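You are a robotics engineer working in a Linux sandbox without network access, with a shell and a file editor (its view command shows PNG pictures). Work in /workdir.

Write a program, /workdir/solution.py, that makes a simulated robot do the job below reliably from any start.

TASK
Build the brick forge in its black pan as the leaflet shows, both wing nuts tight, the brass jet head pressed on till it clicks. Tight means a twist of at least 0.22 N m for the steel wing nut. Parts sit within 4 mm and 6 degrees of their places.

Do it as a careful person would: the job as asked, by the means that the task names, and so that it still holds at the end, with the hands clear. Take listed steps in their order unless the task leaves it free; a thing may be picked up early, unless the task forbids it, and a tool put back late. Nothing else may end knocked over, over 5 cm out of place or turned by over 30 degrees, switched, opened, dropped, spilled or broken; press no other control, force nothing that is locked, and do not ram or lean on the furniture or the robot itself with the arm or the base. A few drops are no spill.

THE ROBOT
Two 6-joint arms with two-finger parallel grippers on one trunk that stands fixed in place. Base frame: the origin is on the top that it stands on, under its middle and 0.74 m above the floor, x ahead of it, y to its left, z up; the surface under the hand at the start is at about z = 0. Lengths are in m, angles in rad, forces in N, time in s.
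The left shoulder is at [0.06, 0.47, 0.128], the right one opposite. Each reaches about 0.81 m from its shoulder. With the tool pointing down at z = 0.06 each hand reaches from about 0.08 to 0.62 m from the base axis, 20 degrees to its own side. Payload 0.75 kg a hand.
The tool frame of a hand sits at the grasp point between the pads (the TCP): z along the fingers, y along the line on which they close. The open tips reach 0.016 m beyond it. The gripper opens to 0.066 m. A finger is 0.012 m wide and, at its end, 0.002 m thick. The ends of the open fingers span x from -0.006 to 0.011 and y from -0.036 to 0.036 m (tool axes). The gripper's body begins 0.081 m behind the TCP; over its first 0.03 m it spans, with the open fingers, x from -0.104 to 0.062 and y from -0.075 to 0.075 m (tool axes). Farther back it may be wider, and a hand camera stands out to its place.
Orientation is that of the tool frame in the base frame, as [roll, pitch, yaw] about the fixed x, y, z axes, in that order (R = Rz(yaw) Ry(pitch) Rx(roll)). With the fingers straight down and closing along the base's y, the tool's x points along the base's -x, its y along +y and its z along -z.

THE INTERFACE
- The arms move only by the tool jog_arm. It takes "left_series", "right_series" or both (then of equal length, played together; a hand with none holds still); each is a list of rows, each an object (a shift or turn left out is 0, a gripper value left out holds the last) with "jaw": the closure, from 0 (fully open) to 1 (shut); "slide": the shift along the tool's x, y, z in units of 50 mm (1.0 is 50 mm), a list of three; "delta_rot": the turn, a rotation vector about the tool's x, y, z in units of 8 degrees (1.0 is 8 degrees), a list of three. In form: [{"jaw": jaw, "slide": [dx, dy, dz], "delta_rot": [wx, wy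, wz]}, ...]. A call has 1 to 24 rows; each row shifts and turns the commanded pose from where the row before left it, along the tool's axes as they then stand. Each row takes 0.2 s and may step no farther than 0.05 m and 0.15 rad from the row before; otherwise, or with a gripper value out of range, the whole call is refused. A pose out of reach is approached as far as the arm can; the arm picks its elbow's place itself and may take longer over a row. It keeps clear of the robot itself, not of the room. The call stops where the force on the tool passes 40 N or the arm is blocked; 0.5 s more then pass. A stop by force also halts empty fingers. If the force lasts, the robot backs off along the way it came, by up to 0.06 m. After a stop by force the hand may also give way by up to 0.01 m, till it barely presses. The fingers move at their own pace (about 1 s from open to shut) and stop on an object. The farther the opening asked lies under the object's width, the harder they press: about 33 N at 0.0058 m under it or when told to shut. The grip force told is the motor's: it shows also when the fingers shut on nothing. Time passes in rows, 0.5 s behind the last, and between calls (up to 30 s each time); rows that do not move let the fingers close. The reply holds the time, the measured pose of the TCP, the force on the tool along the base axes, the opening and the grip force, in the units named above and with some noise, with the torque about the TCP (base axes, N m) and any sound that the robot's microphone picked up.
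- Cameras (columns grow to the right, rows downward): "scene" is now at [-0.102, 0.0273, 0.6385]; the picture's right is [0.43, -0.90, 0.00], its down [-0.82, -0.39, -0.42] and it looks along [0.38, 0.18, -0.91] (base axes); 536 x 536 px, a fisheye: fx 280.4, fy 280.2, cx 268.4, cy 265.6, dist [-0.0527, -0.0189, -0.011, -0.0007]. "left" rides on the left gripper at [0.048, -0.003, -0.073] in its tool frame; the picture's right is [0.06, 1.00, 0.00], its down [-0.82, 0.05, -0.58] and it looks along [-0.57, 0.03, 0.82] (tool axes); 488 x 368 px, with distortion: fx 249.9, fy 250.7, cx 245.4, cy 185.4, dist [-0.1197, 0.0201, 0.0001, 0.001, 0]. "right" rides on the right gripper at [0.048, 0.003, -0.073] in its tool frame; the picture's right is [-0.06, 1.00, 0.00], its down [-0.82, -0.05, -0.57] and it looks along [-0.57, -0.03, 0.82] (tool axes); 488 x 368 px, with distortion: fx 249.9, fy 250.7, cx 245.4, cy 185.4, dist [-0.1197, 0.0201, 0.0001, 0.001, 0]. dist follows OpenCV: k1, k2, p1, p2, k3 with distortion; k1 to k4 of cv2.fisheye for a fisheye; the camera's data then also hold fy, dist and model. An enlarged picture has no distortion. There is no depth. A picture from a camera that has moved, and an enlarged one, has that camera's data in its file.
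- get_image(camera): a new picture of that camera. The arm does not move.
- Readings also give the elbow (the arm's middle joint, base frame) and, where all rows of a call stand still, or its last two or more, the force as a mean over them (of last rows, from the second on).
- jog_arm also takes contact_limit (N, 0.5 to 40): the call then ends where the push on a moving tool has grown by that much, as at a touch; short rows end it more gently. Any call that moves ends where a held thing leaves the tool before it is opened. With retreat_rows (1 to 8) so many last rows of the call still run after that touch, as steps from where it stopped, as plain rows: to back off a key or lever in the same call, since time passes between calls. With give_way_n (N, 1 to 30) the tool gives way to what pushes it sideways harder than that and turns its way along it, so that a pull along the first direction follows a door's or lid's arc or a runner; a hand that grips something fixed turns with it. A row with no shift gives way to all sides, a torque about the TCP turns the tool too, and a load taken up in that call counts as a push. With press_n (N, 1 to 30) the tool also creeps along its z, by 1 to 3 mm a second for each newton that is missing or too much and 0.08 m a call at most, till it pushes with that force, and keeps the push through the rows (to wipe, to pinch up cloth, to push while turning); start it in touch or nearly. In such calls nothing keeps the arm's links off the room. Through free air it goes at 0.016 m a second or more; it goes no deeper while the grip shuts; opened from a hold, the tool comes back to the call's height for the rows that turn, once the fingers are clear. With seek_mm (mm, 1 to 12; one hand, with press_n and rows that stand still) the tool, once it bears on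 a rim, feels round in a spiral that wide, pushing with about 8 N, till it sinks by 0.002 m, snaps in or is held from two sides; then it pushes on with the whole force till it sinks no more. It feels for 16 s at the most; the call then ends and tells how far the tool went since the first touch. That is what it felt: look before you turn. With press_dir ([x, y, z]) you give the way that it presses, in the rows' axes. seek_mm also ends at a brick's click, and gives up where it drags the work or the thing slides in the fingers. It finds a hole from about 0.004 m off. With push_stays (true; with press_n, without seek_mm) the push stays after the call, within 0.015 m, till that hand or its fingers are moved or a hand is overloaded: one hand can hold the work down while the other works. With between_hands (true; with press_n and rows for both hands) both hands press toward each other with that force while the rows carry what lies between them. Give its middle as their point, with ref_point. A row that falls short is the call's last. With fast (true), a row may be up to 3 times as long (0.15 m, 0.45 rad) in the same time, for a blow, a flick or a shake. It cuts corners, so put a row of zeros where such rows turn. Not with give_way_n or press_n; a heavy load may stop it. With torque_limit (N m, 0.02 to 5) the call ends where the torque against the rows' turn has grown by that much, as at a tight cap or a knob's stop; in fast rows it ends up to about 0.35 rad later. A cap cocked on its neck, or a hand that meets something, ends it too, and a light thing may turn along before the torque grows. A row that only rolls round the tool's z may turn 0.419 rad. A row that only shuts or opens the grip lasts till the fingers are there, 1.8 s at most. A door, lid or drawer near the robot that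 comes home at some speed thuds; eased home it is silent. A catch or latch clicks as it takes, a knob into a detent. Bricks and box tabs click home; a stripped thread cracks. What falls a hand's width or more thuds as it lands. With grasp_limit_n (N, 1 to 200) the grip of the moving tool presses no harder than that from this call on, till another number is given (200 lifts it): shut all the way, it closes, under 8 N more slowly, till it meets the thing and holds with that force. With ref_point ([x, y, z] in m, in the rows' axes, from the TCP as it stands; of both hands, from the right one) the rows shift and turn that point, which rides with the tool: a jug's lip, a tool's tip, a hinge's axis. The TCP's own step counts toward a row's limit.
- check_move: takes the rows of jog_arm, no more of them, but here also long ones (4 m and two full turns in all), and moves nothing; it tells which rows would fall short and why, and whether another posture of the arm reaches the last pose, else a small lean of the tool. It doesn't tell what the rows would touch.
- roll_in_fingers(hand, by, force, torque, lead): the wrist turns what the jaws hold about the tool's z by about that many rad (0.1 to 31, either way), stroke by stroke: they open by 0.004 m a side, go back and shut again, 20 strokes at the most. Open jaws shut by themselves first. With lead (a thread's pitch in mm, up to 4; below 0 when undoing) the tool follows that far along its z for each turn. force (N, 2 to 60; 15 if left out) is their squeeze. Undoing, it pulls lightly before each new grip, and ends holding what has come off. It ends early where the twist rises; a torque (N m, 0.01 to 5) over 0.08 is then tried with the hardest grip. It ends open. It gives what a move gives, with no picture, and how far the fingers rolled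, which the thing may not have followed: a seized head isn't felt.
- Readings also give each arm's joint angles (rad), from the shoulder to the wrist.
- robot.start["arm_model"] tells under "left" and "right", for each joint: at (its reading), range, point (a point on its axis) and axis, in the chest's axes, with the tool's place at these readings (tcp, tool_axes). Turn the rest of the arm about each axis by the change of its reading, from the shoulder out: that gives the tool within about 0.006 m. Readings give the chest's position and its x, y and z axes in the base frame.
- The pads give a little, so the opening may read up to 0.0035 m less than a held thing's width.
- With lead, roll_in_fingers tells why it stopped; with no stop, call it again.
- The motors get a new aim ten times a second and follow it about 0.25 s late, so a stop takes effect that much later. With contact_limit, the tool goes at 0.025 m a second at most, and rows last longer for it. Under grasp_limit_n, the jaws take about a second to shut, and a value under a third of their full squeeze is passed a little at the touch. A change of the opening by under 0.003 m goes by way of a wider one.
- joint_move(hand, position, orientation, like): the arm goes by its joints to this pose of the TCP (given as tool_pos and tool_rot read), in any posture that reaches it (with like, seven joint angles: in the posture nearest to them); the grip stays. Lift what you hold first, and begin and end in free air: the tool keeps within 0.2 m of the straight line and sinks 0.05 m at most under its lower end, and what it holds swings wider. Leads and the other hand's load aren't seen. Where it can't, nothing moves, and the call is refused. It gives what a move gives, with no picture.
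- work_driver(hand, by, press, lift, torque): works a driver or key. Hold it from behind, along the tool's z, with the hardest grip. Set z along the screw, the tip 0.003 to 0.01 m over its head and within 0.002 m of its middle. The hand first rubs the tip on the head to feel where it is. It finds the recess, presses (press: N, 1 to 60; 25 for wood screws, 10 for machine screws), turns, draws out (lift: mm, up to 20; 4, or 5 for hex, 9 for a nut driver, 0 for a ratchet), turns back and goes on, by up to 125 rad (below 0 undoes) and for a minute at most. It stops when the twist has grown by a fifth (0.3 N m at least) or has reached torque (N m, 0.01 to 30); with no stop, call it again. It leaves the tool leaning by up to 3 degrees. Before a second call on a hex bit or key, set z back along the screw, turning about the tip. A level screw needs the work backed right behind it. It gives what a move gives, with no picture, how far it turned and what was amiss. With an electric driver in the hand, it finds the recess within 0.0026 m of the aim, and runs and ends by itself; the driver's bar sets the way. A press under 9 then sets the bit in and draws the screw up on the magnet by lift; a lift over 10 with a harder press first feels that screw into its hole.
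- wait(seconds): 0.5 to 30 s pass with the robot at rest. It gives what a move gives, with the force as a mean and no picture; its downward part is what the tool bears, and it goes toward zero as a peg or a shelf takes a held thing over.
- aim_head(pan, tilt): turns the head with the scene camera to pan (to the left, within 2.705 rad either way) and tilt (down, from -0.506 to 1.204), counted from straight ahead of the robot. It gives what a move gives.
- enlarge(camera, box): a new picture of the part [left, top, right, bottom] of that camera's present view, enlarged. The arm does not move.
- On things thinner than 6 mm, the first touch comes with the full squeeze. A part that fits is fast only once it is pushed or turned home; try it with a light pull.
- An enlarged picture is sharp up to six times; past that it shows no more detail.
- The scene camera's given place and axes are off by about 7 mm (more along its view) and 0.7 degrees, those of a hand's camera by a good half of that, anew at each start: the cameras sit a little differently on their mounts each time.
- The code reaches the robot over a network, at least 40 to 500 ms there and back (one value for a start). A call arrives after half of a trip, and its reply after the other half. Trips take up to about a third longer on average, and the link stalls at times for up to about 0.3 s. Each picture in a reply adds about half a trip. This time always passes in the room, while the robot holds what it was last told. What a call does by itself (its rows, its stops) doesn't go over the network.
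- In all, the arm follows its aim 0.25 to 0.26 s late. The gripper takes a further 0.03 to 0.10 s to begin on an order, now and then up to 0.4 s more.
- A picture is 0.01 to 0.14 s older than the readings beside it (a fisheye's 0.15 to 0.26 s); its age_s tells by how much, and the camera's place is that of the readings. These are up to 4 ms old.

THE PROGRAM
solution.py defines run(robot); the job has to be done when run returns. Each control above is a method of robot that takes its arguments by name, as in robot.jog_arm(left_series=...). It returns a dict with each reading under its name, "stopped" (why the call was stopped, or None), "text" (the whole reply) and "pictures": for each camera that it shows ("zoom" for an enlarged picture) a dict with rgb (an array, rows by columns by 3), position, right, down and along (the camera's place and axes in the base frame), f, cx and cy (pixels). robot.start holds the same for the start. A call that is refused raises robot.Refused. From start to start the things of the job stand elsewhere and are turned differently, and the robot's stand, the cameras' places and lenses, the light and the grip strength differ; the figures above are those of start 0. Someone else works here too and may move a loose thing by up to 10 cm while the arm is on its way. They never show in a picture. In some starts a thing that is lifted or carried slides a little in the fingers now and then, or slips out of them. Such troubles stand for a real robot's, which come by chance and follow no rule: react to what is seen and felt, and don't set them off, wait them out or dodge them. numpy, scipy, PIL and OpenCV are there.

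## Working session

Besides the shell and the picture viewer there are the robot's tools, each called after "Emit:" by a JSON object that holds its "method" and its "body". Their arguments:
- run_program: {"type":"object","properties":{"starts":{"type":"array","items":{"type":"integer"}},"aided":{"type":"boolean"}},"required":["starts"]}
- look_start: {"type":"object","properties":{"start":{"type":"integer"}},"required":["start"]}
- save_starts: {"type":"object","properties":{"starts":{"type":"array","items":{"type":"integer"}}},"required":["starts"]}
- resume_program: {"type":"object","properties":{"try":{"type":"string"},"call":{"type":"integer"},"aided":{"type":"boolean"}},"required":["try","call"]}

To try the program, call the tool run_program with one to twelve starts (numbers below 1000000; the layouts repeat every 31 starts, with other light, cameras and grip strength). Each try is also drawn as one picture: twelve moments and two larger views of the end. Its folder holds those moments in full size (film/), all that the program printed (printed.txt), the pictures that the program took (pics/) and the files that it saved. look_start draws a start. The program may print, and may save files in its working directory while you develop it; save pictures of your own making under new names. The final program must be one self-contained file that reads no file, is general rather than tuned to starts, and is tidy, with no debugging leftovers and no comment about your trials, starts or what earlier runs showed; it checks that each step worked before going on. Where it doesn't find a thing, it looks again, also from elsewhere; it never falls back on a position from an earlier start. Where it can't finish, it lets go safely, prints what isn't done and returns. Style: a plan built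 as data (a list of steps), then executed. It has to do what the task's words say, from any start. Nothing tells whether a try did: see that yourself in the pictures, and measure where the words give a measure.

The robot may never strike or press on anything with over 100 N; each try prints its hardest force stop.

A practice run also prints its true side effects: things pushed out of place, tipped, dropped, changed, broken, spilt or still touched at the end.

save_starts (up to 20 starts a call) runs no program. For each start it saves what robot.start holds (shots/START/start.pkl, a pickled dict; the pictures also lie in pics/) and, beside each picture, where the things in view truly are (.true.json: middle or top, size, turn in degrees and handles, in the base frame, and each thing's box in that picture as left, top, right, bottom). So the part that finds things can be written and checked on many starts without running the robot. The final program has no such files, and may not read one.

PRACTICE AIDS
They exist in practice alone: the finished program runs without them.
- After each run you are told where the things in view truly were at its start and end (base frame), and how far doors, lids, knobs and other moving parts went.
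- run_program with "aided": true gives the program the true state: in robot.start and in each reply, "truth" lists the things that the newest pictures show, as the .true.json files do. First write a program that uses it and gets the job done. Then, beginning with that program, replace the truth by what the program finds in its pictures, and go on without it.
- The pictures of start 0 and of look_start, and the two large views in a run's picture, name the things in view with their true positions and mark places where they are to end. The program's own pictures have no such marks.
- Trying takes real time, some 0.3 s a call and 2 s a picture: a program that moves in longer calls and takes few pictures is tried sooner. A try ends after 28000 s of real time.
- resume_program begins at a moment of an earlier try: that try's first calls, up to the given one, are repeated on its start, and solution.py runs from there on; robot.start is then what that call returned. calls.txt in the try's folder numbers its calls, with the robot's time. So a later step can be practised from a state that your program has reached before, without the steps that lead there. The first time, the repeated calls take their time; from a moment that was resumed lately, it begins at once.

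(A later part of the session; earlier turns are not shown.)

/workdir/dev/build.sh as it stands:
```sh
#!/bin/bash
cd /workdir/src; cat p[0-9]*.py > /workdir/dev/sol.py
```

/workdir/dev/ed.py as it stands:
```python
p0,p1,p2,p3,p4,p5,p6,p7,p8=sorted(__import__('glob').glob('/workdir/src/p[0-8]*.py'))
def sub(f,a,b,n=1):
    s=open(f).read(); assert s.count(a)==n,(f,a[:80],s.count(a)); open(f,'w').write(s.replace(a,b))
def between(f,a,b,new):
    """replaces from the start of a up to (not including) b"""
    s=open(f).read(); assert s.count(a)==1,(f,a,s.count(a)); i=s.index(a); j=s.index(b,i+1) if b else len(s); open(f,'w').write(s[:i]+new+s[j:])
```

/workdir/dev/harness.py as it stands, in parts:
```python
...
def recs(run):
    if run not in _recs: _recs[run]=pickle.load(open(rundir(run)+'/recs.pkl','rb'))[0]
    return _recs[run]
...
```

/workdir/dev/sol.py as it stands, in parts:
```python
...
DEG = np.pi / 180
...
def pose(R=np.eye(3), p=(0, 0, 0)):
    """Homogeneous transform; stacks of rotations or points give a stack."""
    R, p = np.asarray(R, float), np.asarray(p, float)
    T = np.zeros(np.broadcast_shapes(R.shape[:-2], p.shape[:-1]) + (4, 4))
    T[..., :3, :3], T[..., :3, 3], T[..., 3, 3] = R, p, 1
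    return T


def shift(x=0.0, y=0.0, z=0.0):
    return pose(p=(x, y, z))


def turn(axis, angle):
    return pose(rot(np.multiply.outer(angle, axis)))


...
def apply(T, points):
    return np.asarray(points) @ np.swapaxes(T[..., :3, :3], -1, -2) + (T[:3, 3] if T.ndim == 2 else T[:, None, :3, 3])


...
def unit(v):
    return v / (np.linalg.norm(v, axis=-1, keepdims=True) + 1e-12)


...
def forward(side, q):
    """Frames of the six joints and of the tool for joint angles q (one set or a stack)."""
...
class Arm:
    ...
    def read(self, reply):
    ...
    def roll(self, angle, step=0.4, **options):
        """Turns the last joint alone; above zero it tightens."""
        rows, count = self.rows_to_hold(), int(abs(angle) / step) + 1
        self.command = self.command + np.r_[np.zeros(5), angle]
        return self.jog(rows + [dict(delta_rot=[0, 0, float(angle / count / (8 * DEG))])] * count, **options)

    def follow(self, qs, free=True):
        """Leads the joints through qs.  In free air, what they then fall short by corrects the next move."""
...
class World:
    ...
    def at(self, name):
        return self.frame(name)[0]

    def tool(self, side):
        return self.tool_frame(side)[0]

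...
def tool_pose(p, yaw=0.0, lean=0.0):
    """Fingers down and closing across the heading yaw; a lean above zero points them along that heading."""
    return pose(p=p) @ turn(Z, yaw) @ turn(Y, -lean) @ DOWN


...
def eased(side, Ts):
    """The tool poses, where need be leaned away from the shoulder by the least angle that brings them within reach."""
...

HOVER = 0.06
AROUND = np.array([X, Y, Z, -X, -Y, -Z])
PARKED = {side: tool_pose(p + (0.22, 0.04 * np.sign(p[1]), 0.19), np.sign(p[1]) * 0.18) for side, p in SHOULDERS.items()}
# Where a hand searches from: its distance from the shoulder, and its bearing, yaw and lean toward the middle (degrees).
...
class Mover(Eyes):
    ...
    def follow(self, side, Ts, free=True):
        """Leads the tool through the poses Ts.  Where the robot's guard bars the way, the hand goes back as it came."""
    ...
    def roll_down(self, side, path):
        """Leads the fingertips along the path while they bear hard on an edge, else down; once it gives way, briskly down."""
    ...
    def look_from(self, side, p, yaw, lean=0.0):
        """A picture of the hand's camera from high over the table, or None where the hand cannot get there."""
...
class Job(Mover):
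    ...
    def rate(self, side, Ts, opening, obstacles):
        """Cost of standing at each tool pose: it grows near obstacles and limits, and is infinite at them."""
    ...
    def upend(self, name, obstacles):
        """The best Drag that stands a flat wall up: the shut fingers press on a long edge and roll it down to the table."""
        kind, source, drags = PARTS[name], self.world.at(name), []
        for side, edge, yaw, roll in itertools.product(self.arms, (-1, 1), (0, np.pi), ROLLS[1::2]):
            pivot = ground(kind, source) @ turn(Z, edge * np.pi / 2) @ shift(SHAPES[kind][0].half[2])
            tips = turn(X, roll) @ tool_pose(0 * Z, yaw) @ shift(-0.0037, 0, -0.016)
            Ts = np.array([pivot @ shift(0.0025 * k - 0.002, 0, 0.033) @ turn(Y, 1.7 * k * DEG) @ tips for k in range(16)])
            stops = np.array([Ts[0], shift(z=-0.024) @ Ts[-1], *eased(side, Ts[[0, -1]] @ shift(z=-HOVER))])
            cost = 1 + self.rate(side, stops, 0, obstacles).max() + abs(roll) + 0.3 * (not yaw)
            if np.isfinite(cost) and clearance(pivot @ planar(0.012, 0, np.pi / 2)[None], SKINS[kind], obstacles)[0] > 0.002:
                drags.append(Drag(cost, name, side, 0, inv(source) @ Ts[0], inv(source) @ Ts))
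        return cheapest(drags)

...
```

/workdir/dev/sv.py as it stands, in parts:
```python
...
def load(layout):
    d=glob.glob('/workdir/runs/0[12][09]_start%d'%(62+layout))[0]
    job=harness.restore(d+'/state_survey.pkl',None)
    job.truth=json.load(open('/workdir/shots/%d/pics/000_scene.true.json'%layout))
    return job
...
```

```bash
cd /workdir; cat src/p8_steps.py; cat dev/run_upend.py; cat dev/an56.py
```

```text
# ---------------------------------------------------------------- the steps

NUT_START_Z, NUT_SEAT_Z = ROD_Z - 0.0045, ROOF_Z + STRAP_Z + 0.0015
RUN_DOWN = 33.5     # turn from the start of the thread that leaves a nut just over the strap
STROKE_END = 2.6    # of the last joint, either way
CAUGHT = 6.5        # N of pull that a nut withstands only on its thread
TIGHT = 0.6         # N m as read; this includes the joint's own friction
DOOR_Z = 0.055


def make_room(job, step):
    """Moves away the parts that the growing forge would wall in."""
    bare = job.obstacles([name for name in job.loose() if PARTS[name] in KINDS])
    ghosts, frames = [], dict(pan=job.world.at('pan'))
    for later in (later for later in PLAN if later.lead is not None):
        for name in (name for name in job.loose() if PARTS[name] == later.kind):
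            now, then = (job.access(name, job.world.at(name), obstacles) for obstacles in (bare, bare + ghosts))
            task = job.aside(name, ghosts) if then > max(now + 0.05, 1.6) else None
            if task:
                job.set_down(job.pick(task))
        frames[later.kind] = frames[later.base] @ later.place
        ghosts.append((frames[later.kind], SHAPES[later.kind]))


def set_in(job, step):
    """Lets a part down into its place."""
    task = job.fetch(step)
    job.lower(task)
    job.release(task.name, task.side)
    job.confirm(task)
    return task


def slide_in(job, step):
    """Lets a part down well behind the pan's front rim and slides it up to that."""
    task = job.fetch(step)
    job.lower(task._replace(place=shift(0.005) @ task.place))
    job.move(task.side, job.tool_for(task, shift(-0.003)), 0.001, free=False)
    job.release(task.name, task.side)
    job.confirm(task)
    return task


def start_nut(job, step):
    """Sets a nut on its rod and gives it its first turn; a light pull tells that the thread has caught."""
    task = job.fetch(step)
    side, arm = task.side, job.arms[task.side]
    task = task._replace(place=task.place @ turn(Z, job.world.joints(side, job.tool_for(task))[5] + STROKE_END))
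    job.travel(side, job.tool_for(task, task.lead))
    for press in (0.003, 0.005, 0.007):
        job.bring(side, job.tool_for(task, shift(z=task.touch + 0.01)), 0.001)
        job.check_hold(task, ['pan'])
        job.bring(side, job.tool_for(task, shift(z=task.touch + 0.003)), 0.0006)
        job.move(side, job.tool_for(task, shift(z=-press)), 0.002, free=False)
        if arm.roll(2 * STROKE_END, 0.23):
            raise Trouble(f'the {task.name} does not turn')
        before = job.world.tool(side)
        for lift in (0.003, 0.005, 0.007):
            job.move(side, shift(z=lift) @ before, 0.002, free=False)
            if arm.force[2] < -CAUGHT:
                job.let_go(task.name, side, OPEN)
                return task
        job.move(side, shift(z=0.015) @ before, 0.003)
        arm.roll(-2 * STROKE_END)
    raise Trouble(f'the thread of the {task.name} does not catch')


def nut_task(job, step):
    """The task by which a nut came onto the step's rod."""
    return next(task for task in job.done if task and np.allclose(task.place[:2, 3], step.place[:2, 3]))


def turn_nut(job, task, angle, doubt=3):
    """Notes that a nut has been screwed down by this angle, give or take doubt (degrees)."""
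    yaw = heading(inv(job.world.at('pan')) @ job.world.at(task.name)) - angle
    job.turned[task.name] = job.turned.get(task.name, 2 * STROKE_END) + angle
    height = max(NUT_START_Z - PITCH * job.turned[task.name] / (2 * np.pi), NUT_SEAT_Z)
    job.world.seat(task.name, 'pan', planar(*task.place[:2, 3], yaw, height), spread(np.array([0.4, 0.4, 1]), np.array([1, 1, doubt])))


def see_wings(job, task):
    """Looks how far a nut has truly followed the fingers."""
    view, found = job.hand_view(task.side), []
    job.world.loosen('roof', spread(0.5, 0.4))
    job.study(view, ['pan', 'roof'])
    for ahead in np.arange(-90, 90, 22.5) * DEG:
        turn_nut(job, task, ahead, 8)
        fit = job.world.measure(view, task.name, need=np.inf)
        found += [(fit.share, ahead - fit.motion[5])] if fit else []
        turn_nut(job, task, -ahead)
    share, ahead = max(found, default=(0, 0))
    if share < 0.6:
        raise Trouble(f'the {task.name} is not seen on its rod')
    turn_nut(job, task, ahead)
    job.study(view, [task.name])


def regrip_nut(job, task):
    """Brings the open hand to a nut on its rod, turned well back, and shuts it on the hub."""
    world, side, arm = job.world, task.side, job.arms[task.side]

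    def grasp():
        goals = world.at(task.name) @ turn(Z, np.array([0, np.pi])) @ tool_pose(0.021 * Z)
        return goals[np.argmin(np.abs(world.joints(side, goals)[:, 5] + 1.3))]

    turn_nut(job, task, 0)
    if np.linalg.norm((world.tool(side) - grasp())[:3, 3]) > 0.01:
        job.park(OTHER[side])
        arm.grip(OPEN)
        job.travel(side, grasp() @ shift(z=-0.035))
        see_wings(job, task)
        job.bring(side, world.tool(side) @ shift(*(inv(world.tool(side)) @ grasp())[:3, 3]), 0.003)
    if arm.roll(world.joints(side, grasp())[5] - arm.q[5]):
        raise Trouble('the open hand met something')
    higher = 0
    for _ in range(4):
        job.bring(side, shift(z=higher) @ grasp(), 0.001, 4)
        arm.grip(0)
        if job.grips(task.name, side):
            return
        higher += 0.003 * np.sign(arm.opening - 2 * HUB_R)      # the strap is wider than the hub, the wings are thinner
        arm.grip(OPEN)
        job.nudge(side, shift(z=higher) @ grasp())
    raise Trouble(f'the fingers did not close on the hub of the {task.name}')


def screw(job, task, enough):
    """Screws a nut down by half turns, until it has made enough turns or is tight.  Tells whether it is tight."""
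    arm = job.arms[task.side]
    for stroke in range(20):
        regrip_nut(job, task)
        start, far = arm.q[5], job.turned[task.name] + np.pi < RUN_DOWN + 1
        end = min(start + np.pi, 2.9)
        met = arm.roll(end - start, 0.27 if far else 0.14, torque_limit=0.2 if far else 0.12)
        for _ in range(60 if met else 0):
            if abs(arm.torque[2]) > TIGHT or arm.q[5] > end - 0.02:
                break
            arm.roll(0.1 if abs(arm.torque[2]) < 0.35 else 0.035, 0.04)
        tight, slipped = abs(arm.torque[2]) > TIGHT, not job.grips(task.name, task.side)
        turn_nut(job, task, arm.q[5] - start)
        if met:
            arm.roll(-0.15)
        arm.grip(OPEN)
        if met or slipped or stroke % 4 == 0:
            see_wings(job, task)
        if tight or job.turned[task.name] > enough:
            return tight
    raise Trouble(f'the {task.name} does not get tight')


def run_down(job, step):
    """Runs a nut down to just over the strap.  Tightened alone, it would lever the roof up."""
    task = nut_task(job, step)
    if screw(job, task, RUN_DOWN - np.pi / 2):
        raise Trouble(f'the {task.name} binds above the strap')
    return task


def tighten(job, step):
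    """Screws a nut down until it withstands the twist TIGHT, and looks whether it bears on the strap."""
    task = nut_task(job, step)._replace(place=step.place)
    screw(job, task, np.inf)
    job.move(task.side, shift(z=0.035) @ job.world.tool(task.side), 0.01)
    job.world.loosen(task.name, spread(np.array([0, 0, 3]), 0))
    if job.look(task.side, task.name, ['pan']) and job.offset(task)[0][2] > 0.003:
        raise Trouble(f'the {task.name} binds above the strap')
    return task


def press_on(job, step):
    """Sets the jet head on the tube and presses until it clicks."""
    job.world.seat('tube', 'roof', job.done[-1].place, spread(np.array([0.7, 0.7, 0.3]), 1.2))
    task = job.fetch(step)
    side, arm = task.side, job.arms[task.side]
    job.lower(task)
    seat = job.tool_for(task)
    for depth in np.arange(0.006, 0.04, 0.003):
        if arm.clicked or arm.force[2] > 32:
            break
        job.follow(side, (shift(z=-depth) @ seat)[None], free=False)
    arm.unload()
    if not arm.clicked:
        raise Trouble('the jet head did not click')
    job.release(task.name, task.side)
    return task


def lean_in(job, task):
    """Stands the held door in its slot against the outer rim, leaning away from the roof so that the fingers have room."""
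    job.lower(task)
    job.move(task.side, job.tool_for(task, shift(-0.006, 0, 0.0015)), 0.002, free=False)
    job.release(task.name, task.side)
    job.world.loosen(task.name, spread(2, 6))
    if not job.look(task.side, task.name, ['pan']):
        raise Trouble('the door is not seen in its slot')


def push_upright(job, step, task):
    """Pushes the top of the leaning door toward the walls with the shut fingers."""
    world, side, pan = job.world, task.side, job.world.at('pan')

    def tips(p):
        return pose((pan @ task.place @ task.tool)[:3, :3], p) @ shift(-0.003, 0, -0.016)

    inward, across = pan[:3, 0], world.at('door')[:3, 1]
    top = apply(world.at('door'), DOOR_Z * Z) + 0.011 * across * np.sign(across @ inward)
    job.arms[side].grip(0)
    if np.linalg.norm(world.tool(side)[:3, 3] - top) > 0.1:
        job.travel(side, tips(top) @ shift(z=-0.04))
        job.look(side, 'door', ['pan'])
    job.bring(side, tips(top + 0.006 * Z), 0.001)
    job.move(side, tips(top - 0.003 * Z), 0.003, free=False)
    job.move(side, tips(apply(world.at('pan') @ step.place, (DOOR_Z - 0.008) * Z) + 0.008 * inward), 0.002, free=False)
    job.move(side, world.tool(side) @ shift(z=-0.05), 0.008)
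    job.arms[side].grip(OPEN)
    world.loosen('door', spread(2, np.array([10, 1, 2])))
    job.look(side, 'door', ['pan'])
    job.park(side)


def stand_door(job, step):
    """Leans the door into its slot and pushes it upright.  If its foot has caught on the inner rim, it is set in anew."""
    world, pan = job.world, job.world.at('pan')
    if 'door' not in world.poses or np.linalg.norm((inv(pan) @ world.at('door') - step.place)[:3, 3]) > 0.012:
        lean_in(job, job.fetch(step._replace(place=DOOR_LEANING)))
    elif tilt(world.at('door')) > 14 * DEG:
        task = job.tried[-1]
        yaw = heading(inv(pan @ task.place) @ world.at('door'))
        world.poses['door'] = world.at('door') @ turn(Z, wrap(yaw, np.pi) - yaw)
        lean_in(job, job.pick(task._replace(opening=task.grip.width + 0.008)))
    push_upright(job, step, job.tried[-1])
    task = job.arrived(step)
    if not task:
        raise Trouble('the door is not seen in its place')
    return task


DOOR_LEAN = 17 * DEG
DOOR_LEANING = shift(-0.129 + 0.01 * np.tan(DOOR_LEAN), 0, FLOOR_Z) @ turn(Y, -DOOR_LEAN) @ planar(0.016, 0, np.pi / 2)
UPRIGHT, SEEING = np.zeros(1), LEANS[LEANS >= 0]     # at other leans, a held part hides its own place from the hand's camera

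PLAN = [
    Step('make room around the pan', make_room),
    Step('lay the hearth tile', slide_in, 'tile', 'pan', planar(-0.0165, 0, 0, FLOOR_Z), shift(z=0.028), 0.008),
    Step('stand the back wall', set_in, 'back', 'pan', planar(0.0755, 0, np.pi / 2, FLOOR_Z), shift(z=0.04), 0.016),
    Step('stand the right wall', set_in, 'wall', 'pan', shift(-0.0165, -0.0475, FLOOR_Z), shift(-0.012, 0, 0.04), 0.016),
    Step('stand the left wall', set_in, 'wall', 'pan', shift(-0.0165, 0.0475, FLOOR_Z), shift(-0.012, 0, 0.04), 0.016),
    Step('lay the roof on', set_in, 'roof', 'pan', shift(z=ROOF_Z), shift(z=0.035), 0.016),
    Step('start the left wing nut', start_nut, 'nut', 'pan', shift(0, ROD_Y, NUT_START_Z), shift(z=0.02), 0.0045, UPRIGHT),
    Step('run the left wing nut down', run_down, 'nut', 'pan', shift(0, ROD_Y, NUT_SEAT_Z)),
    Step('start the right wing nut', start_nut, 'nut', 'pan', shift(0, -ROD_Y, NUT_START_Z), shift(z=0.02), 0.0045, UPRIGHT),
    Step('run the right wing nut down', run_down, 'nut', 'pan', shift(0, -ROD_Y, NUT_SEAT_Z)),
    Step('tighten the right wing nut', tighten, 'nut', 'pan', shift(0, -ROD_Y, NUT_SEAT_Z)),
    Step('tighten the left wing nut', tighten, 'nut', 'pan', shift(0, ROD_Y, NUT_SEAT_Z)),
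    Step('tighten the right wing nut again', tighten, 'nut', 'pan', shift(0, -ROD_Y, NUT_SEAT_Z)),
    Step('put the burner tube in', set_in, 'tube', 'roof', shift(z=COLLAR_Z - FLANGE_Z), shift(z=0.07), 0.052),
    Step('press the jet head on', press_on, 'jet', 'tube', shift(z=TUBE_Z - 0.015), shift(z=0.04), 0.015, SEEING),
    Step('stand the door in its slot', stand_door, 'door', 'pan', planar(-0.1125, 0, np.pi / 2, FLOOR_Z), shift(-0.008, 0, 0.03), 0.01),
]
ATTEMPTS = 8


def prepare(job):
    """Finds everything and learns the errors of both arms."""
    job.robot.aim_head(pan=0, tilt=1.1)
    job.world.head = view_pose(job.robot.get_image(camera='scene')['pictures']['scene'])
    job.survey(least=1.45)
    if 'pan' in job.missing():
        job.search()
    if 'pan' in job.missing():
        raise Trouble('the pan is not in sight')
    job.placed.append('pan')
    for side in ('right', 'left'):
        job.calibrate(side)
    job.search()
    job.begun = True


def carry_out(job, step):
    """Does one step, with fresh looks and other grasps after a trouble."""
    job.tried = []
    for attempt in range(ATTEMPTS):
        try:
            if attempt:
                job.recover()
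            task = job.arrived(step) if job.tried else None
            if not task:
                if step.lead is not None and not any(PARTS[name] == step.kind for name in job.loose()):
                    job.survey()
                    job.search()
                task = step.action(job, step)
        except (Trouble, job.robot.Refused) as trouble:
            print(f'{step.title}: {trouble}')
        else:
            job.done.append(task)
            job.placed += [task.name] if task and task.name not in job.placed else []
            return
    raise Trouble(f'could not {step.title}')


def run(robot):
    job = Job(robot)
    try:
        prepare(job)
        for step in PLAN:
            carry_out(job, step)
        for side in job.arms:
            job.park(side)
        print('The forge is built.')
    except (Trouble, robot.Refused) as trouble:
        print(f'Stopped: {trouble}.  Not done:', ', '.join(step.title for step in PLAN[len(job.done):]))
        try:
            job.recover()
        except (Trouble, robot.Refused) as trouble:
            print(f'The hands are not clear: {trouble}')
import sys; sys.path.insert(0,'/workdir/dev')
from harness import *
full()
def true_of(job,name,near):
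    c=[t for t in job.robot.truth if t['name'] in KIND and KIND[t['name']][0]==PARTS[name]]
    t=min(c,key=lambda t:np.linalg.norm(near-t['centre'])) if c else None
    return t and (t['centre'],t['yaw'],t['tilt'])
def knock(job,name):
    w=job.world; T=w.at(name); obs=job.obstacles([name]); best=[]
    for side in job.arms:
      for s in (-1,1):
        for yaw in (0,np.pi/2,np.pi,-np.pi/2):
            Ts=np.array([T@tool_pose(np.array([0,s*y,z]),yaw) for y,z in ((-0.035,0.125),(-0.035,0.088),(0.03,0.092),(0.03,0.125))])
            c=job.rate(side,Ts,0,obs).max()-30*clearance((T@shift(0,s*0.06)@RESTS[PARTS[name]][1])[None],SKINS[PARTS[name]],obs)[0]
            best.append((c,side,Ts))
    c,side,Ts=min(best,key=lambda r:r[0])
    if c>0: return False
    job.park(OTHER[side]); job.arms[side].grip(0); job.travel(side,Ts[0])
    for G in Ts[1:]: job.move(side,G,0.01,free=False)
    job.arms[side].grip(OPEN)
    job.move(side,w.tool(side)@shift(z=-0.03),0.01); job.seek(side,name,T[:3,3]); return True
def go(robot):
    job=Job(robot); sol.prepare(job); w=job.world; t0=time.time()
    for name in [n for n in PARTS if PARTS[n] in sol.WALLS][::-1]:
        try:
            if time.time()-t0>200 or name not in w.poses or not knock(job,name): continue
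            pass
            for k in range(2):
                if time.time()-t0>260: return
                if name not in w.poses: job.survey()
                if name not in w.poses or not attitude(PARTS[name],w.at(name)): break
                was=w.at(name)[:3,3]; d=job.upend(name,job.obstacles([name]))
                if not d: sol.print('no upend'); break
                G=w.at(name)@d.tool
                try: job.drag(d); sol.print(name,'k',k,'cost %.2f'%d.cost,'tilt %.0f'%(180-tilt(G)/DEG),'->',true_of(job,name,was))
                except Trouble as e: sol.print('trouble',str(e)[:100]); job.recover()
        except Trouble as e:
            sol.print('trouble',e); job.recover()
run=guarded(go)
from harness import *
np.set_printoptions(precision=4,suppress=True)
for d in sorted(glob.glob('/workdir/runs/%s*'%sys.argv[1])):
    R,M=pickle.load(open(d+'/recs.pkl','rb')); R={r[0]:r for r in R}
    for i,m in enumerate(M):
        if not m['free'] and m['rows']>=4 and M[i-1]['rows']==1 and not M[i-1]['free']:
            j=i-1
            while not M[j-1]['free']: j-=1
            s=m['side']; T0=forward(s,M[j]['q0'])[-1]; tip=lambda q: apply(forward(s,q)[-1],np.array([0.0037,0,0.016]))
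            p0=tip(M[j]['q0']); u=unit((tip(m['aim'])-p0)*(1,1,0)); B=np.array([u,np.cross(Z,u),Z])
            f=lambda q:(B@(tip(q)-p0)*1e3).round(1).tolist()
            def tr(n):
                r=R[n]; t=min([t for t in r[3].get('truth') or [] if 'wall' in t['name']],key=lambda t:np.linalg.norm(p0-t['centre']),default=None)
                return t and ((B@(t['centre']-p0)*1e3).round()[:2].tolist(),t['yaw'],t['tilt'])
            print(d[-3:],m['n'],'q',(M[j]['q0']).round(2).tolist(),'steps',i-j,'F',(B@R[M[i-1]['n']][3][s+'_contact_force']).round().tolist(),'pressed',f(M[i-1]['q']),'aim',f(m['aim']),'got',f(m['q']),'F',(B@R[m['n']][3][s+'_contact_force']).round().tolist(),'rows',len(R[m['n']][2][s+'_series']))
            print('        ',tr(M[i-1]['n']),tr(m['n']),tr(m['n']+3),R[m['n']][3].get('heard'))
```

```bash
cd /workdir/dev; cat > an57.py <<'EOF'
from harness import *
np.set_printoptions(precision=4,suppress=True)
for d in sorted(glob.glob('/workdir/runs/%s*'%sys.argv[1]))[:int(sys.argv[2])]:
    R,M=pickle.load(open(d+'/recs.pkl','rb')); R={r[0]:r for r in R}
    i=0
    while i<len(M):
        j=i
        while j<len(M) and not M[j]['free'] and M[j]['rows']==1: j+=1
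        if j-i>=5:
            s=M[i]['side']; tip=lambda q: apply(forward(s,q)[-1],np.array([0.0037,0,0.016]))
            p0=tip(M[i]['q0']); u=unit((tip(M[j-1]['aim'])-p0)*(1,1,0)); B=np.array([u,np.cross(Z,u),Z])
            f=lambda q:(B@(tip(q)-p0)*1e3).round().astype(int)[[0,2]].tolist()
            def tr(n):
                r=R[n]; t=min([t for t in r[3].get('truth') or [] if 'wall' in t['name']],key=lambda t:np.linalg.norm(p0-t['centre']),default=None)
                return t and (*(B@(t['centre']-p0)*1e3).round().astype(int)[[0,2]].tolist(),t['tilt'])
            print(d[-3:],M[i]['n'])
            print('   ',' | '.join('%s%s F%s %s'%(f(m['aim']),f(m['q']),(B@R[m['n']][3][s+'_contact_force']).round().astype(int)[[0,2]].tolist(),tr(m['n'])) for m in M[max(i,j-9):j]).replace(', ',','))
        i=max(j,i+1)
EOF
python an57.py 057 3
```

```text
322 54
    [12,-8][16,0] F[-2,16] (-26,-1,68) | [12,-10][17,-1] F[-2,17] (-24,0,65) | [15,-10][19,-2] F[0,13] (-22,2,62) | [15,-11][19,-2] F[2,18] (-22,2,62) | [17,-11][23,-3] F[2,13] (-18,5,55) | [17,-12][23,-3] F[7,16] (-18,6,53) | [17,-14][26,-5] F[1,12] (-14,9,45) | [17,-15][20,-12] F[4,4] (-20,11,37) | [20,-23][17,-24] F[-5,1] (-46,-15,90)
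322 91
    [8,-8][11,-1] F[-1,16] (-30,-6,75) | [8,-9][12,-1] F[0,19] (-29,-5,72) | [10,-9][15,-2] F[-1,15] (-27,-2,68) | [10,-10][17,-2] F[3,17] (-24,0,63) | [13,-10][20,-3] F[1,14] (-22,3,58) | [13,-12][22,-4] F[7,16] (-19,4,54) | [13,-13][22,-4] F[6,17] (-19,5,54) | [16,-13][22,-9] F[3,8] (-16,10,37) | [18,-24][16,-24] F[-4,0] (-52,-12,83)
322 137
    [12,-10][1,-1] F[-5,22] (-35,-15,88) | [14,-10][4,-2] F[-3,17] (-33,-11,82) | [16,-9][7,-2] F[-6,14] (-30,-7,76) | [16,-11][7,-2] F[1,30] (-30,-8,78) | [19,-11][8,-2] F[0,27] (-30,-6,75) | [21,-11][11,-3] F[-3,21] (-27,-2,68) | [23,-10][19,-6] F[5,20] (-17,5,52) | [25,-10][26,-11] F[-3,0] (-33,-16,90) | [28,-24][28,-24] F[0,2] (-33,-16,90)
322 177
    [18,-11][6,-2] F[-4,17] (-29,-7,76) | [20,-10][10,-2] F[-4,16] (-27,-4,72) | [20,-12][9,-2] F[0,27] (-29,-6,74) | [22,-12][11,-2] F[-2,20] (-26,-3,69) | [24,-11][17,-4] F[2,22] (-20,3,58) | [26,-11][23,-7] F[4,11] (-11,8,45) | [26,-13][23,-7] F[7,19] (-11,8,44) | [29,-12][28,-11] F[-2,0] (-35,-16,89) | [31,-23][30,-22] F[-1,3] (-32,-16,90)
325 53
    [10,-11][0,-2] F[-3,19] (-40,-17,90) | [13,-12][0,-2] F[-5,18] (-40,-17,90) | [15,-12][4,-2] F[-3,18] (-38,-12,82) | [18,-12][7,-3] F[-3,17] (-36,-9,78) | [20,-12][9,-3] F[-4,16] (-34,-7,74) | [23,-12][20,-7] F[0,7] (-27,1,60) | [23,-14][21,-7] F[3,14] (-29,-1,64) | [23,-15][25,-12] F[2,7] (-22,6,48) | [25,-26][25,-26] F[0,3] (-48,-13,84)
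325 93
    [9,-13][1,-2] F[3,20] (-39,-17,90) | [11,-13][1,-2] F[-1,22] (-39,-17,90) | [14,-14][1,-2] F[-2,22] (-39,-17,90) | [16,-14][2,-2] F[-5,20] (-38,-16,89) | [19,-14][8,-3] F[0,22] (-34,-9,78) | [22,-14][10,-4] F[-2,18] (-33,-7,75) | [24,-14][18,-6] F[3,21] (-26,0,61) | [27,-14][30,-14] F[2,5] (-10,10,34) | [29,-27][31,-27] F[0,2] (7,10,2)
325 143
    [8,-14][0,0] F[-8,8] (-42,-12,90) | [8,-16][0,0] F[-1,19] (-42,-12,90) | [11,-15][3,0] F[-8,9] (-42,-12,90) | [11,-17][3,-1] F[0,16] (-42,-12,90) | [11,-18][3,-1] F[-1,18] (-42,-12,90) | [13,-18][3,-1] F[-4,17] (-42,-12,90) | [16,-18][7,-1] F[-7,10] (-42,-12,90) | [16,-20][16,-21] F[0,2] (-42,-12,90) | [19,-25][19,-28] F[-7,-2] (-42,-12,90)
325 183
    [13,-18][7,-1] F[0,15] (-39,-7,80) | [13,-19][7,-1] F[1,17] (-39,-7,80) | [16,-19][6,-1] F[-5,18] (-40,-8,82) | [18,-19][9,-2] F[-3,18] (-38,-5,77) | [21,-19][11,-2] F[-3,19] (-36,-2,74) | [24,-19][15,-3] F[-2,19] (-33,1,67) | [26,-19][20,-5] F[2,18] (-27,6,59) | [29,-19][29,-16] F[1,4] (-15,14,33) | [31,-24][33,-26] F[-2,1] (-48,-13,90)
326 57
    [13,-13][-1,0] F[-4,19] (-37,-18,90) | [15,-13][-1,0] F[-6,18] (-37,-18,90) | [18,-13][5,-1] F[-2,19] (-33,-11,79) | [20,-13][8,-1] F[-4,16] (-31,-8,74) | [22,-13][10,-2] F[-3,16] (-30,-7,73) | [25,-13][16,-4] F[0,15] (-25,-2,64) | [25,-14][22,-6] F[3,16] (-22,1,57) | [25,-16][27,-10] F[2,10] (-15,6,44) | [27,-26][29,-25] F[-1,2] (-11,10,30)
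326 98
    [12,-10][1,0] F[-4,16] (-38,-18,90) | [15,-10][4,-1] F[-4,15] (-36,-15,85) | [15,-11][4,-1] F[-4,16] (-36,-15,86) | [17,-11][7,-1] F[-2,18] (-34,-11,80) | [20,-11][10,-2] F[-3,17] (-31,-8,75) | [22,-11][13,-3] F[-2,16] (-29,-5,69) | [22,-13][21,-6] F[3,13] (-23,0,59) | [22,-14][26,-11] F[4,9] (-16,6,43) | [25,-26][26,-24] F[0,2] (-7,11,22)
326 147
    [12,-11][18,-4] F[5,16] (-28,1,57) | [12,-12][20,-5] F[6,18] (-26,3,54) | [15,-12][20,-6] F[4,14] (-25,3,52) | [15,-14][23,-7] F[7,14] (-22,5,48) | [15,-15][23,-7] F[9,15] (-21,5,46) | [15,-17][24,-8] F[8,17] (-20,6,44) | [17,-17][24,-8] F[4,14] (-19,6,43) | [17,-18][20,-14] F[2,2] (-25,8,38) | [20,-26][15,-26] F[-4,0] (-50,-18,90)
326 187
    [12,-8][17,-4] F[-1,14] (-29,-1,60) | [12,-10][17,-4] F[3,18] (-29,-1,59) | [15,-10][21,-6] F[2,12] (-24,2,52) | [15,-11][21,-6] F[6,15] (-24,2,52) | [15,-13][22,-7] F[5,17] (-22,4,48) | [17,-13][23,-9] F[2,11] (-20,5,43) | [17,-14][24,-9] F[6,15] (-19,6,42) | [17,-16][21,-15] F[5,6] (-22,8,35) | [20,-27][18,-27] F[-4,1] (-55,-19,90)
```

```bash
cd /workdir; cat src/p3_arm.py; cat dev/e55.py dev/e56.py | head -90; grep -n "FINGER\|def finger_points\|PALM" -A2 src/p1_shapes.py src/p5_route.py | head -70
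```

```text
# ---------------------------------------------------------------- arms

UPPER_ARM, FOREARM, HAND = np.array([0.06, 0, 0.3]), 0.3, 0.2
LIMITS = np.array([[-3.0, -1.7, 0.45, -1.8, 0.25, -2.98], [3.0, 1.15, 3.0, 1.8, 2.14, 2.98]])
JOINT_AXES = np.array([Z, Y, Y, Z, Y, Z])
LINKS = np.array([0 * Z, UPPER_ARM, 0 * Z, FOREARM * Z, 0 * Z, HAND * Z])
SHORT = 'short of reach'
STRENGTH = 10.8     # N m of weight that a shoulder can still raise; more it can only hold or let down


def forward(side, q):
    """Frames of the six joints and of the tool for joint angles q (one set or a stack)."""
    frames, T = [], pose(p=SHOULDERS[side])
    for axis, link, angle in zip(JOINT_AXES, LINKS, np.moveaxis(q, -1, 0)):
        frames.append(T @ turn(axis, angle))
        T = frames[-1] @ pose(p=link)
    return frames + [T]


def backward(side, T):
    """Joint angles for tool poses; out of reach, the elbow comes out straight and so beyond LIMITS."""
    wrist = T[..., :3, 3] - HAND * T[..., :3, 2] - SHOULDERS[side]
    waist = np.arctan2(wrist[..., 1], wrist[..., 0])
    d, upper = np.linalg.norm(wrist, axis=-1), np.linalg.norm(UPPER_ARM)
    slope = np.arccos(wrist[..., 2] / d)
    shoulder = slope - np.arccos(np.clip((upper ** 2 + d ** 2 - FOREARM ** 2) / (2 * upper * d), -1, 1))
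    forearm = slope + np.arccos(np.clip((FOREARM ** 2 + d ** 2 - upper ** 2) / (2 * FOREARM * d), -1, 1))
    shoulder = shoulder - np.arctan2(UPPER_ARM[0], UPPER_ARM[2])
    R = (inv(turn(Z, waist) @ turn(Y, forearm)) @ T)[..., :3, :3]
    return np.stack([waist, shoulder, forearm - shoulder, np.arctan2(R[..., 1, 2], R[..., 0, 2]),
                     np.arccos(np.clip(R[..., 2, 2], -1, 1)), np.arctan2(R[..., 2, 1], -R[..., 2, 0])], -1)


def screws(frames, about):
    """Shift of the point about, and turn, for a unit turn of each joint (one column each)."""
    axes = np.array([frame[:3, :3] @ axis for frame, axis in zip(frames, JOINT_AXES)])
    return np.vstack([np.cross(axes, about - np.array(frames)[:6, :3, 3]).T, axes.T])


def gravity(side, q, load):
    """Torque of the weight about each joint (N m)."""
    f = forward(side, q)
    p = [frame[..., :3, 3] for frame in f]
    masses = ((1, 0.8, 0.35 * p[1] + 0.65 * p[2]), (2, 0.75, (p[2] + p[4]) / 2), (4, 0.75, 0.55 * p[4] + 0.45 * p[6]), (5, load, p[6]))
    return np.stack([sum((np.cross(at - p[j], -9.81 * mass * Z) * (f[j][..., :3, :3] @ JOINT_AXES[j])).sum(-1)
                         for link, mass, at in masses if link >= j) for j in range(6)], -1)


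def strain(side, q, load):
    """Cost of holding a load at the joint angles q: it rises steeply near the shoulder's strength."""
    spare = STRENGTH - gravity(side, q, load)[..., 1]
    return 0.4 * np.maximum(0.8 - spare, 0) + 5 * np.maximum(0.2 - spare, 0)


class Arm:
    """Moves one arm by its joints, making up for their sag and for the dead band of their friction."""

    SAG = np.array([0, -0.16, -0.15, -0.65, -0.45, 0]) * DEG        # per N m
    BAND = np.array([0.14, 0.12, 0.12, 0.08, 0.2, 0.13]) * DEG
    BAND_PER_LOAD = np.array([0, 0.09, 0.065, 0, 0, 0]) * DEG       # per N m
    GRAIN = np.array([4, 4, 6, 12, 10, 18]) * 1e-4                  # smaller errors are lost in the readings
    TRUST = np.array([8, 8, 8, 0.7, 0.7, 0.7])                      # in the tool's readings against the joints'
    SENSE = dict(left=np.array([-1, 1, 1, -1, 1, -1]), right=np.ones(6))

    def __init__(self, robot, side):
        self.robot, self.side, self.load, self.clicked = robot, side, 0.0, False
        self.read(robot.start)
        self.command, self.way, self.bias, self.synced = self.q.copy(), np.zeros(6), np.zeros(6), False

    def read(self, reply):
        def get(name):
            return np.array(reply[f'{self.side}_{name}'])

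        q = get('joint angles')[[0, 1, 3, 4, 5, 6]] * self.SENSE[self.side]
        frames, told = forward(self.side, q), Rotation.from_euler('xyz', get('tool_rot')).as_matrix()
        miss = np.r_[get('tool_pos') - frames[-1][:3, 3], rotvec(told @ frames[-1][:3, :3].T)]
        J = screws(frames, get('tool_pos')) * self.TRUST[:, None]
        self.q = q + np.linalg.solve(J.T @ J + np.eye(6), J.T @ (self.TRUST * miss))
        self.opening, self.force, self.torque = float(get('opening')), get('contact_force'), get('torque')
        self.reply, self.clicked = reply, self.clicked or any(word in str(reply.get('heard')) for word in ('snap', 'click'))

    def rest(self, seconds=0.5):
        self.read(self.robot.wait(seconds=seconds))

    def lag(self, q, way):
        """How far the command has to lie beyond q for joints that move the given way."""
        torque = gravity(self.side, q, self.load)
        return self.SAG * torque + way * (self.BAND + self.BAND_PER_LOAD * np.abs(torque))

    def rows(self, commands):
        Ts = forward(self.side, commands)[-1]
        return [dict(slide=(step[:3] / 0.05).tolist(), delta_rot=(step[3:] / (8 * DEG)).tolist())
                for step in map(untwist, inv(Ts[:-1]) @ Ts[1:])]

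    def rows_to(self, commands):
        """The rows, 0.2 s each, that take the command through these joint angles."""
        rows = []
        for command in commands:
            ends = forward(self.side, np.array([self.command, command]))[-1]
            step = untwist(inv(ends[0]) @ ends[1])
            pieces = int(max(np.linalg.norm(step[:3]) / 0.044, np.linalg.norm(step[3:]) / 0.135)) + 1
            rows += self.rows(np.linspace(self.command, command, pieces + 1))
            self.command = command
        return rows

    def rows_to_hold(self):
        """Rows that take the command back to the middle of the dead band, so that shaking does not move the joints on."""
        surplus, self.way = self.lag(self.q, self.way) - self.lag(self.q, 0), np.zeros(6)
        return self.rows_to([self.command - surplus]) if surplus.any() else []

    def jog(self, rows, **options):
        """Plays rows; returns why they stopped early, or None.  After a stop, the robot's command can only be guessed."""
        for first in range(0, len(rows), 24):
            try:
                self.read(self.robot.jog_arm(**{f'{self.side}_series': rows[first:first + 24]}, **options))
                stopped = self.reply['stopped'] or (SHORT if 'out of reach' in self.reply['text'] else None)
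            except self.robot.Refused as refusal:
                stopped = f'refused ({refusal})'
            if stopped:
                self.command, self.way, self.bias, self.synced = self.q + self.lag(self.q, 0), np.zeros(6), np.zeros(6), False
                return stopped
        return None

    def barred(self, via, qs):
        """Whether the robot's guard of its own body would keep the arm from going by way of via through the joint angles qs."""
        via = np.r_[via[:5], qs[0, 5]]
        qs = np.vstack([np.linspace(self.q, via, 7)[1:], np.linspace(via, qs[0], 8)[1:-1], qs])
        rows = self.rows(np.vstack([self.command, qs + self.lag(qs, 0)]))
        return 'meet the robot' in self.robot.check_move(**{f'{self.side}_series': rows})['text']

    def sync(self):
        """Makes the guessed command the robot's own.  The hand has to be in free air."""
        if not self.synced:
            self.command, self.bias, self.synced = self.q + self.lag(self.q, self.way), np.zeros(6), True
            T = forward(self.side, self.command)[-1]
            self.read(self.robot.joint_move(hand=self.side, position=T[:3, 3].tolist(),
                                            orientation=Rotation.from_matrix(T[:3, :3]).as_euler('xyz').tolist(),
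                                            like=list(self.reply[f'{self.side}_joint angles'])))

    def roll(self, angle, step=0.4, **options):
        """Turns the last joint alone; above zero it tightens."""
        rows, count = self.rows_to_hold(), int(abs(angle) / step) + 1
        self.command = self.command + np.r_[np.zeros(5), angle]
        return self.jog(rows + [dict(delta_rot=[0, 0, float(angle / count / (8 * DEG))])] * count, **options)

    def follow(self, qs, free=True):
        """Leads the joints through qs.  In free air, what they then fall short by corrects the next move."""
        start, aim, aims, ways = self.q, self.q, [], []
        for q in qs:
            moves = np.abs(q - aim) > self.GRAIN
            self.way, aim = np.where(moves, np.sign(q - aim), self.way), np.where(moves, q, aim)
            aims.append(aim)
            ways.append(self.way)
        lags = self.lag(np.array(aims), np.array(ways))
        biases = self.bias * np.exp(-np.abs(aims - start)[:, :5].max(1, keepdims=True) / 0.5)
        stopped = self.jog(self.rows_to(aims + lags + biases))
        if free and not stopped:
            self.bias = (biases[-1] + (0.8 if np.abs(aim - start).max() > 0.15 else 0.55) * (aim - self.q)).clip(-2 * DEG, 2 * DEG)
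            self.bias[1] = max(self.bias[1], -0.5 * DEG if self.overloaded() else -1.2 * DEG)
            ends = forward(self.side, np.array([aim, self.q]))[-1][:, :3, 3]
            self.synced &= np.linalg.norm(ends[0] - ends[1]) < 0.011     # the robot's guard cuts rows short without a word
        return stopped

    def overloaded(self):
        return gravity(self.side, self.q, self.load)[1] > STRENGTH

    def unload(self):
        """Stops bearing or pressing on what the hand holds, so that the hand stays where it is when it opens."""
        self.load, self.way = 0.0, np.zeros(6)
        self.jog(self.rows_to([self.q + self.lag(self.q, 0) + self.bias]))

    def grip(self, opening):
        self.jog(self.rows_to_hold() + [dict(jaw=float(np.clip(1 - opening / OPEN, 0, 1)))])


from ed import *
between(p7,"# The way of fingertips that stand a flat wall up","SWUNG = ",'''# Fingertips that stand a flat wall up go from and to these places beyond its edge, tried in turn.  Row by row, they
# have then gone this share of the way and have this height and lean (degrees).
STROKES = (-0.002, 0.023), (-0.005, 0.025), (-0.004, 0.018), (0, 0.029)
UPENDING = (0, 0.033, 0), (0.36, 0.033, 0), (0.73, 0.029, 7), (1, 0.016, 14), (1, 0.012, 21)
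''')
sub(p7,'''        kind, source, drags = PARTS[name], self.world.at(name), []
        for side, edge, yaw, roll''','''        kind, source, stroke, drags = PARTS[name], self.world.at(name), STROKES[self.drags % len(STROKES)], []
        for side, edge, yaw, roll''')
sub(p7,'''            Ts = np.array([pivot @ shift(x, 0, z) @ turn(Y, lean * DEG) @ tips for x, z, lean in UPENDING])
''','''            Ts = np.array([pivot @ shift(np.interp(u, (0, 1), stroke), 0, z) @ turn(Y, lean * DEG) @ tips for u, z, lean in UPENDING])
''')
sub(p7,"press=13))","press=16))")
sub(p7,'''        self.reach_for(task)
        path = ''','''        self.reach_for(task)
        self.drags += 1
        path = ''')
sub(p7,'''        self.verdicts = {} ''','''        self.drags = 0                      # how many have been made
        self.verdicts = {} ''')
from ed import *
between(p7,"# Fingertips that stand a flat wall up go","SWUNG = ",'')
sub(p7,'''        kind, source, stroke, drags = PARTS[name], self.world.at(name), STROKES[self.drags % len(STROKES)], []
''','''        kind, source, drags = PARTS[name], self.world.at(name), []
''')
sub(p7,'''            Ts = np.array([pivot @ shift(np.interp(u, (0, 1), stroke), 0, z) @ turn(Y, lean * DEG) @ tips for u, z, lean in UPENDING])
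            stops = np.vstack([Ts, eased(side, Ts[[0, -1]] @ shift(z=-HOVER))])
''','''            Ts = np.array([pivot @ shift(0.0025 * k - 0.002, 0, 0.033) @ turn(Y, 1.7 * k * DEG) @ tips for k in range(16)])
            stops = np.array([Ts[0], shift(z=-0.024) @ Ts[-1], *eased(side, Ts[[0, -1]] @ shift(z=-HOVER))])
''')
sub(p7,"inv(source) @ Ts[1:], press=16))","inv(source) @ Ts))")
sub(p7,"'cost name side opening tool path press', defaults=(0,))","'cost name side opening tool path')")
sub(p7,"        self.drags += 1\n","")
sub(p7,"        self.drags = 0                      # how many have been made\n","")
sub(p7,'''        sunk = self.bear_down(side, task.press) if task.press else np.eye(4)
        self.follow(side, eased(side, sunk @ path), free=False)
''','''        if task.opening:
            self.follow(side, eased(side, path), free=False)
        else:
            self.roll_down(side, path)
''')
between(p7,"    def bear_down(self","    def look_from(self",'''    def roll_down(self, side, path):
        """Leads the fingertips along the path while they bear hard on an edge, else down; once it gives way, briskly down."""
        arm, k, depth = self.arms[side], 0, 0
        while k < len(path) - 1 and depth < 0.024:
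            self.follow(side, shift(z=-depth) @ path[[k]], free=False)
            if arm.force[2] > 16:
                k += 1
            elif arm.force[2] < 10 and (path[k] - self.world.tool(side))[2, 3] > 0.007:
                self.follow(side, shift(z=-0.026) @ path[[k + 1]], free=False)
                return
            else:
                depth += 0.0015

''')
src/p1_shapes.py:167:FINGERS = {s: finger_shape(s) for s in (-1, 1)}
src/p1_shapes.py-168-TIPS = tip_shape(-1) + tip_shape(1)
src/p1_shapes.py:169:PALM = [box((-0.026, 0.018), (-0.076, 0.076), (-0.102, -0.071)), box((-0.042, 0.022), (-0.032, 0.032), (-0.22, -0.1)),
src/p1_shapes.py-170-        box((-0.12, -0.035), (-0.03, 0.03), (-0.15, -0.095))]
src/p1_shapes.py-171-LENS = [box((0.018, 0.061), (-0.014, 0.014), (-0.09, -0.066))]
--
src/p1_shapes.py:179:FINGER_SKINS = {s: skin(FINGERS[s], 0.007) for s in FINGERS}
src/p1_shapes.py:180:PALM_SKIN = skin(PALM + LENS, 0.016)
src/p1_shapes.py-181-SKINS = {kind: skin(solids, 0.01) for kind, solids in SHAPES.items() if kind not in ('pan', 'leaflet')}
src/p1_shapes.py-182-
--
src/p1_shapes.py:184:def finger_points(opening):
src/p1_shapes.py:185:    return np.vstack([points + s * opening / 2 * Y for s, points in FINGER_SKINS.items()])
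src/p1_shapes.py-186-
src/p1_shapes.py-187-
--
src/p5_route.py:18:    fingers, palm = (Ts[:, 2, :3] @ points.T + Ts[:, 2, 3:] for points in (finger_points(opening), PALM_SKIN))
src/p5_route.py-19-    return (fingers.min(1) > -slack) & (palm.min(1) > 0.01)
src/p5_route.py-20-
```

```bash
cd /workdir/dev; cp -r ../src src_057; cat > e58.py <<'EOF'
from ed import *
between(p7,"    def roll_down(self","    def look_from(self",'''    def roll_down(self, side, path):
        """Leads the fingertips along the path while they bear hard on an edge, else down; once it gives way, briskly to the end."""
        k, depth, start, way = 0, 0, apply(self.world.tool(side), TIP), unit(apply(path[1], TIP) - apply(path[0], TIP))
        while k < len(path) - 1 and depth < 0.024:
            self.follow(side, shift(z=-depth) @ path[[k]], free=False)
            if (apply(self.world.tool(side), TIP) - start) @ way > 0.008:
                self.follow(side, path[-1:], free=False)
                return
            k, depth = (k + 1, depth) if self.arms[side].force[2] > 16 else (k, depth + 0.0015)

''')
between(p7,"            tips = turn(X, roll) @ tool_pose(0 * Z, yaw)","            cost = 1 + self.rate(side, stops",'''            tips = turn(X, roll) @ tool_pose(0 * Z, yaw) @ pose(p=-TIP)
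            Ts = np.array([pivot @ shift(x, 0, z) @ turn(Y, lean * DEG) @ tips for x, z, lean in UPENDING])
            stops = np.array([Ts[0], Ts[-1], *eased(side, Ts[[0, -1]] @ shift(z=-HOVER))])
''')
sub(p7,"SWUNG = ",'''# The way of the fingertips that stand a flat wall up: how far beyond its edge, how high, and their lean (degrees).
UPENDING = [(0.0025 * k - 0.002, 0.033, min(6 + 2 * k, 18)) for k in range(12)] + [(0.031, 0.006, 22)]
SWUNG = ''')
sub(p7,"HOVER = 0.06\n","HOVER = 0.06\nTIP = np.array([0.0037, 0, 0.016])      # of the shut fingers, in the tool's frame\n")
EOF
python e58.py; cd ..; bash dev/build.sh
python - <<'EOF'
s=open('/workdir/dev/run_upend.py').read()
s=s.replace("was=w.at(name)[:3,3]; d=job.upend","XE=next(XS); sol.UPENDING[-1]=(XE,0.006,22); was=w.at(name)[:3,3]; d=job.upend")
s=s.replace("sol.print(name,'k',k,","sol.print(name,'xe',XE,'k',k,")
s=s.replace("t0=time.time()\n    for name","t0=time.time(); XS=itertools.cycle(np.roll([0.027,0.031,0.035],int(abs(w.at('pan')[0,3])*1e7)%3))\n    for name")
s=s.replace("import sys;","import sys,itertools;")
open('/workdir/solution.py','w').write(s)
EOF
cat solution.py | tail -22; python -c "
import sys; sys.path.insert(0,'/workdir/dev')
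import sol; print(sol.UPENDING)"
```

```text
    job.park(OTHER[side]); job.arms[side].grip(0); job.travel(side,Ts[0])
    for G in Ts[1:]: job.move(side,G,0.01,free=False)
    job.arms[side].grip(OPEN)
    job.move(side,w.tool(side)@shift(z=-0.03),0.01); job.seek(side,name,T[:3,3]); return True
def go(robot):
    job=Job(robot); sol.prepare(job); w=job.world; t0=time.time(); XS=itertools.cycle(np.roll([0.027,0.031,0.035],int(abs(w.at('pan')[0,3])*1e7)%3))
    for name in [n for n in PARTS if PARTS[n] in sol.WALLS][::-1]:
        try:
            if time.time()-t0>200 or name not in w.poses or not knock(job,name): continue
            pass
            for k in range(2):
                if time.time()-t0>260: return
                if name not in w.poses: job.survey()
                if name not in w.poses or not attitude(PARTS[name],w.at(name)): break
                XE=next(XS); sol.UPENDING[-1]=(XE,0.006,22); was=w.at(name)[:3,3]; d=job.upend(name,job.obstacles([name]))
                if not d: sol.print('no upend'); break
                G=w.at(name)@d.tool
                try: job.drag(d); sol.print(name,'xe',XE,'k',k,'cost %.2f'%d.cost,'tilt %.0f'%(180-tilt(G)/DEG),'->',true_of(job,name,was))
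                except Trouble as e: sol.print('trouble',str(e)[:100]); job.recover()
        except Trouble as e:
            sol.print('trouble',e); job.recover()
run=guarded(go)
[(-0.002, 0.033, 6), (0.0005, 0.033, 8), (0.003, 0.033, 10), (0.0055, 0.033, 12), (0.008, 0.033, 14), (0.0105, 0.033, 16), (0.013, 0.033, 18), (0.015500000000000002, 0.033, 18), (0.018000000000000002, 0.033, 18), (0.020499999999999997, 0.033, 18), (0.023, 0.033, 18), (0.025500000000000002, 0.033, 18), (0.031, 0.006, 22)]
```

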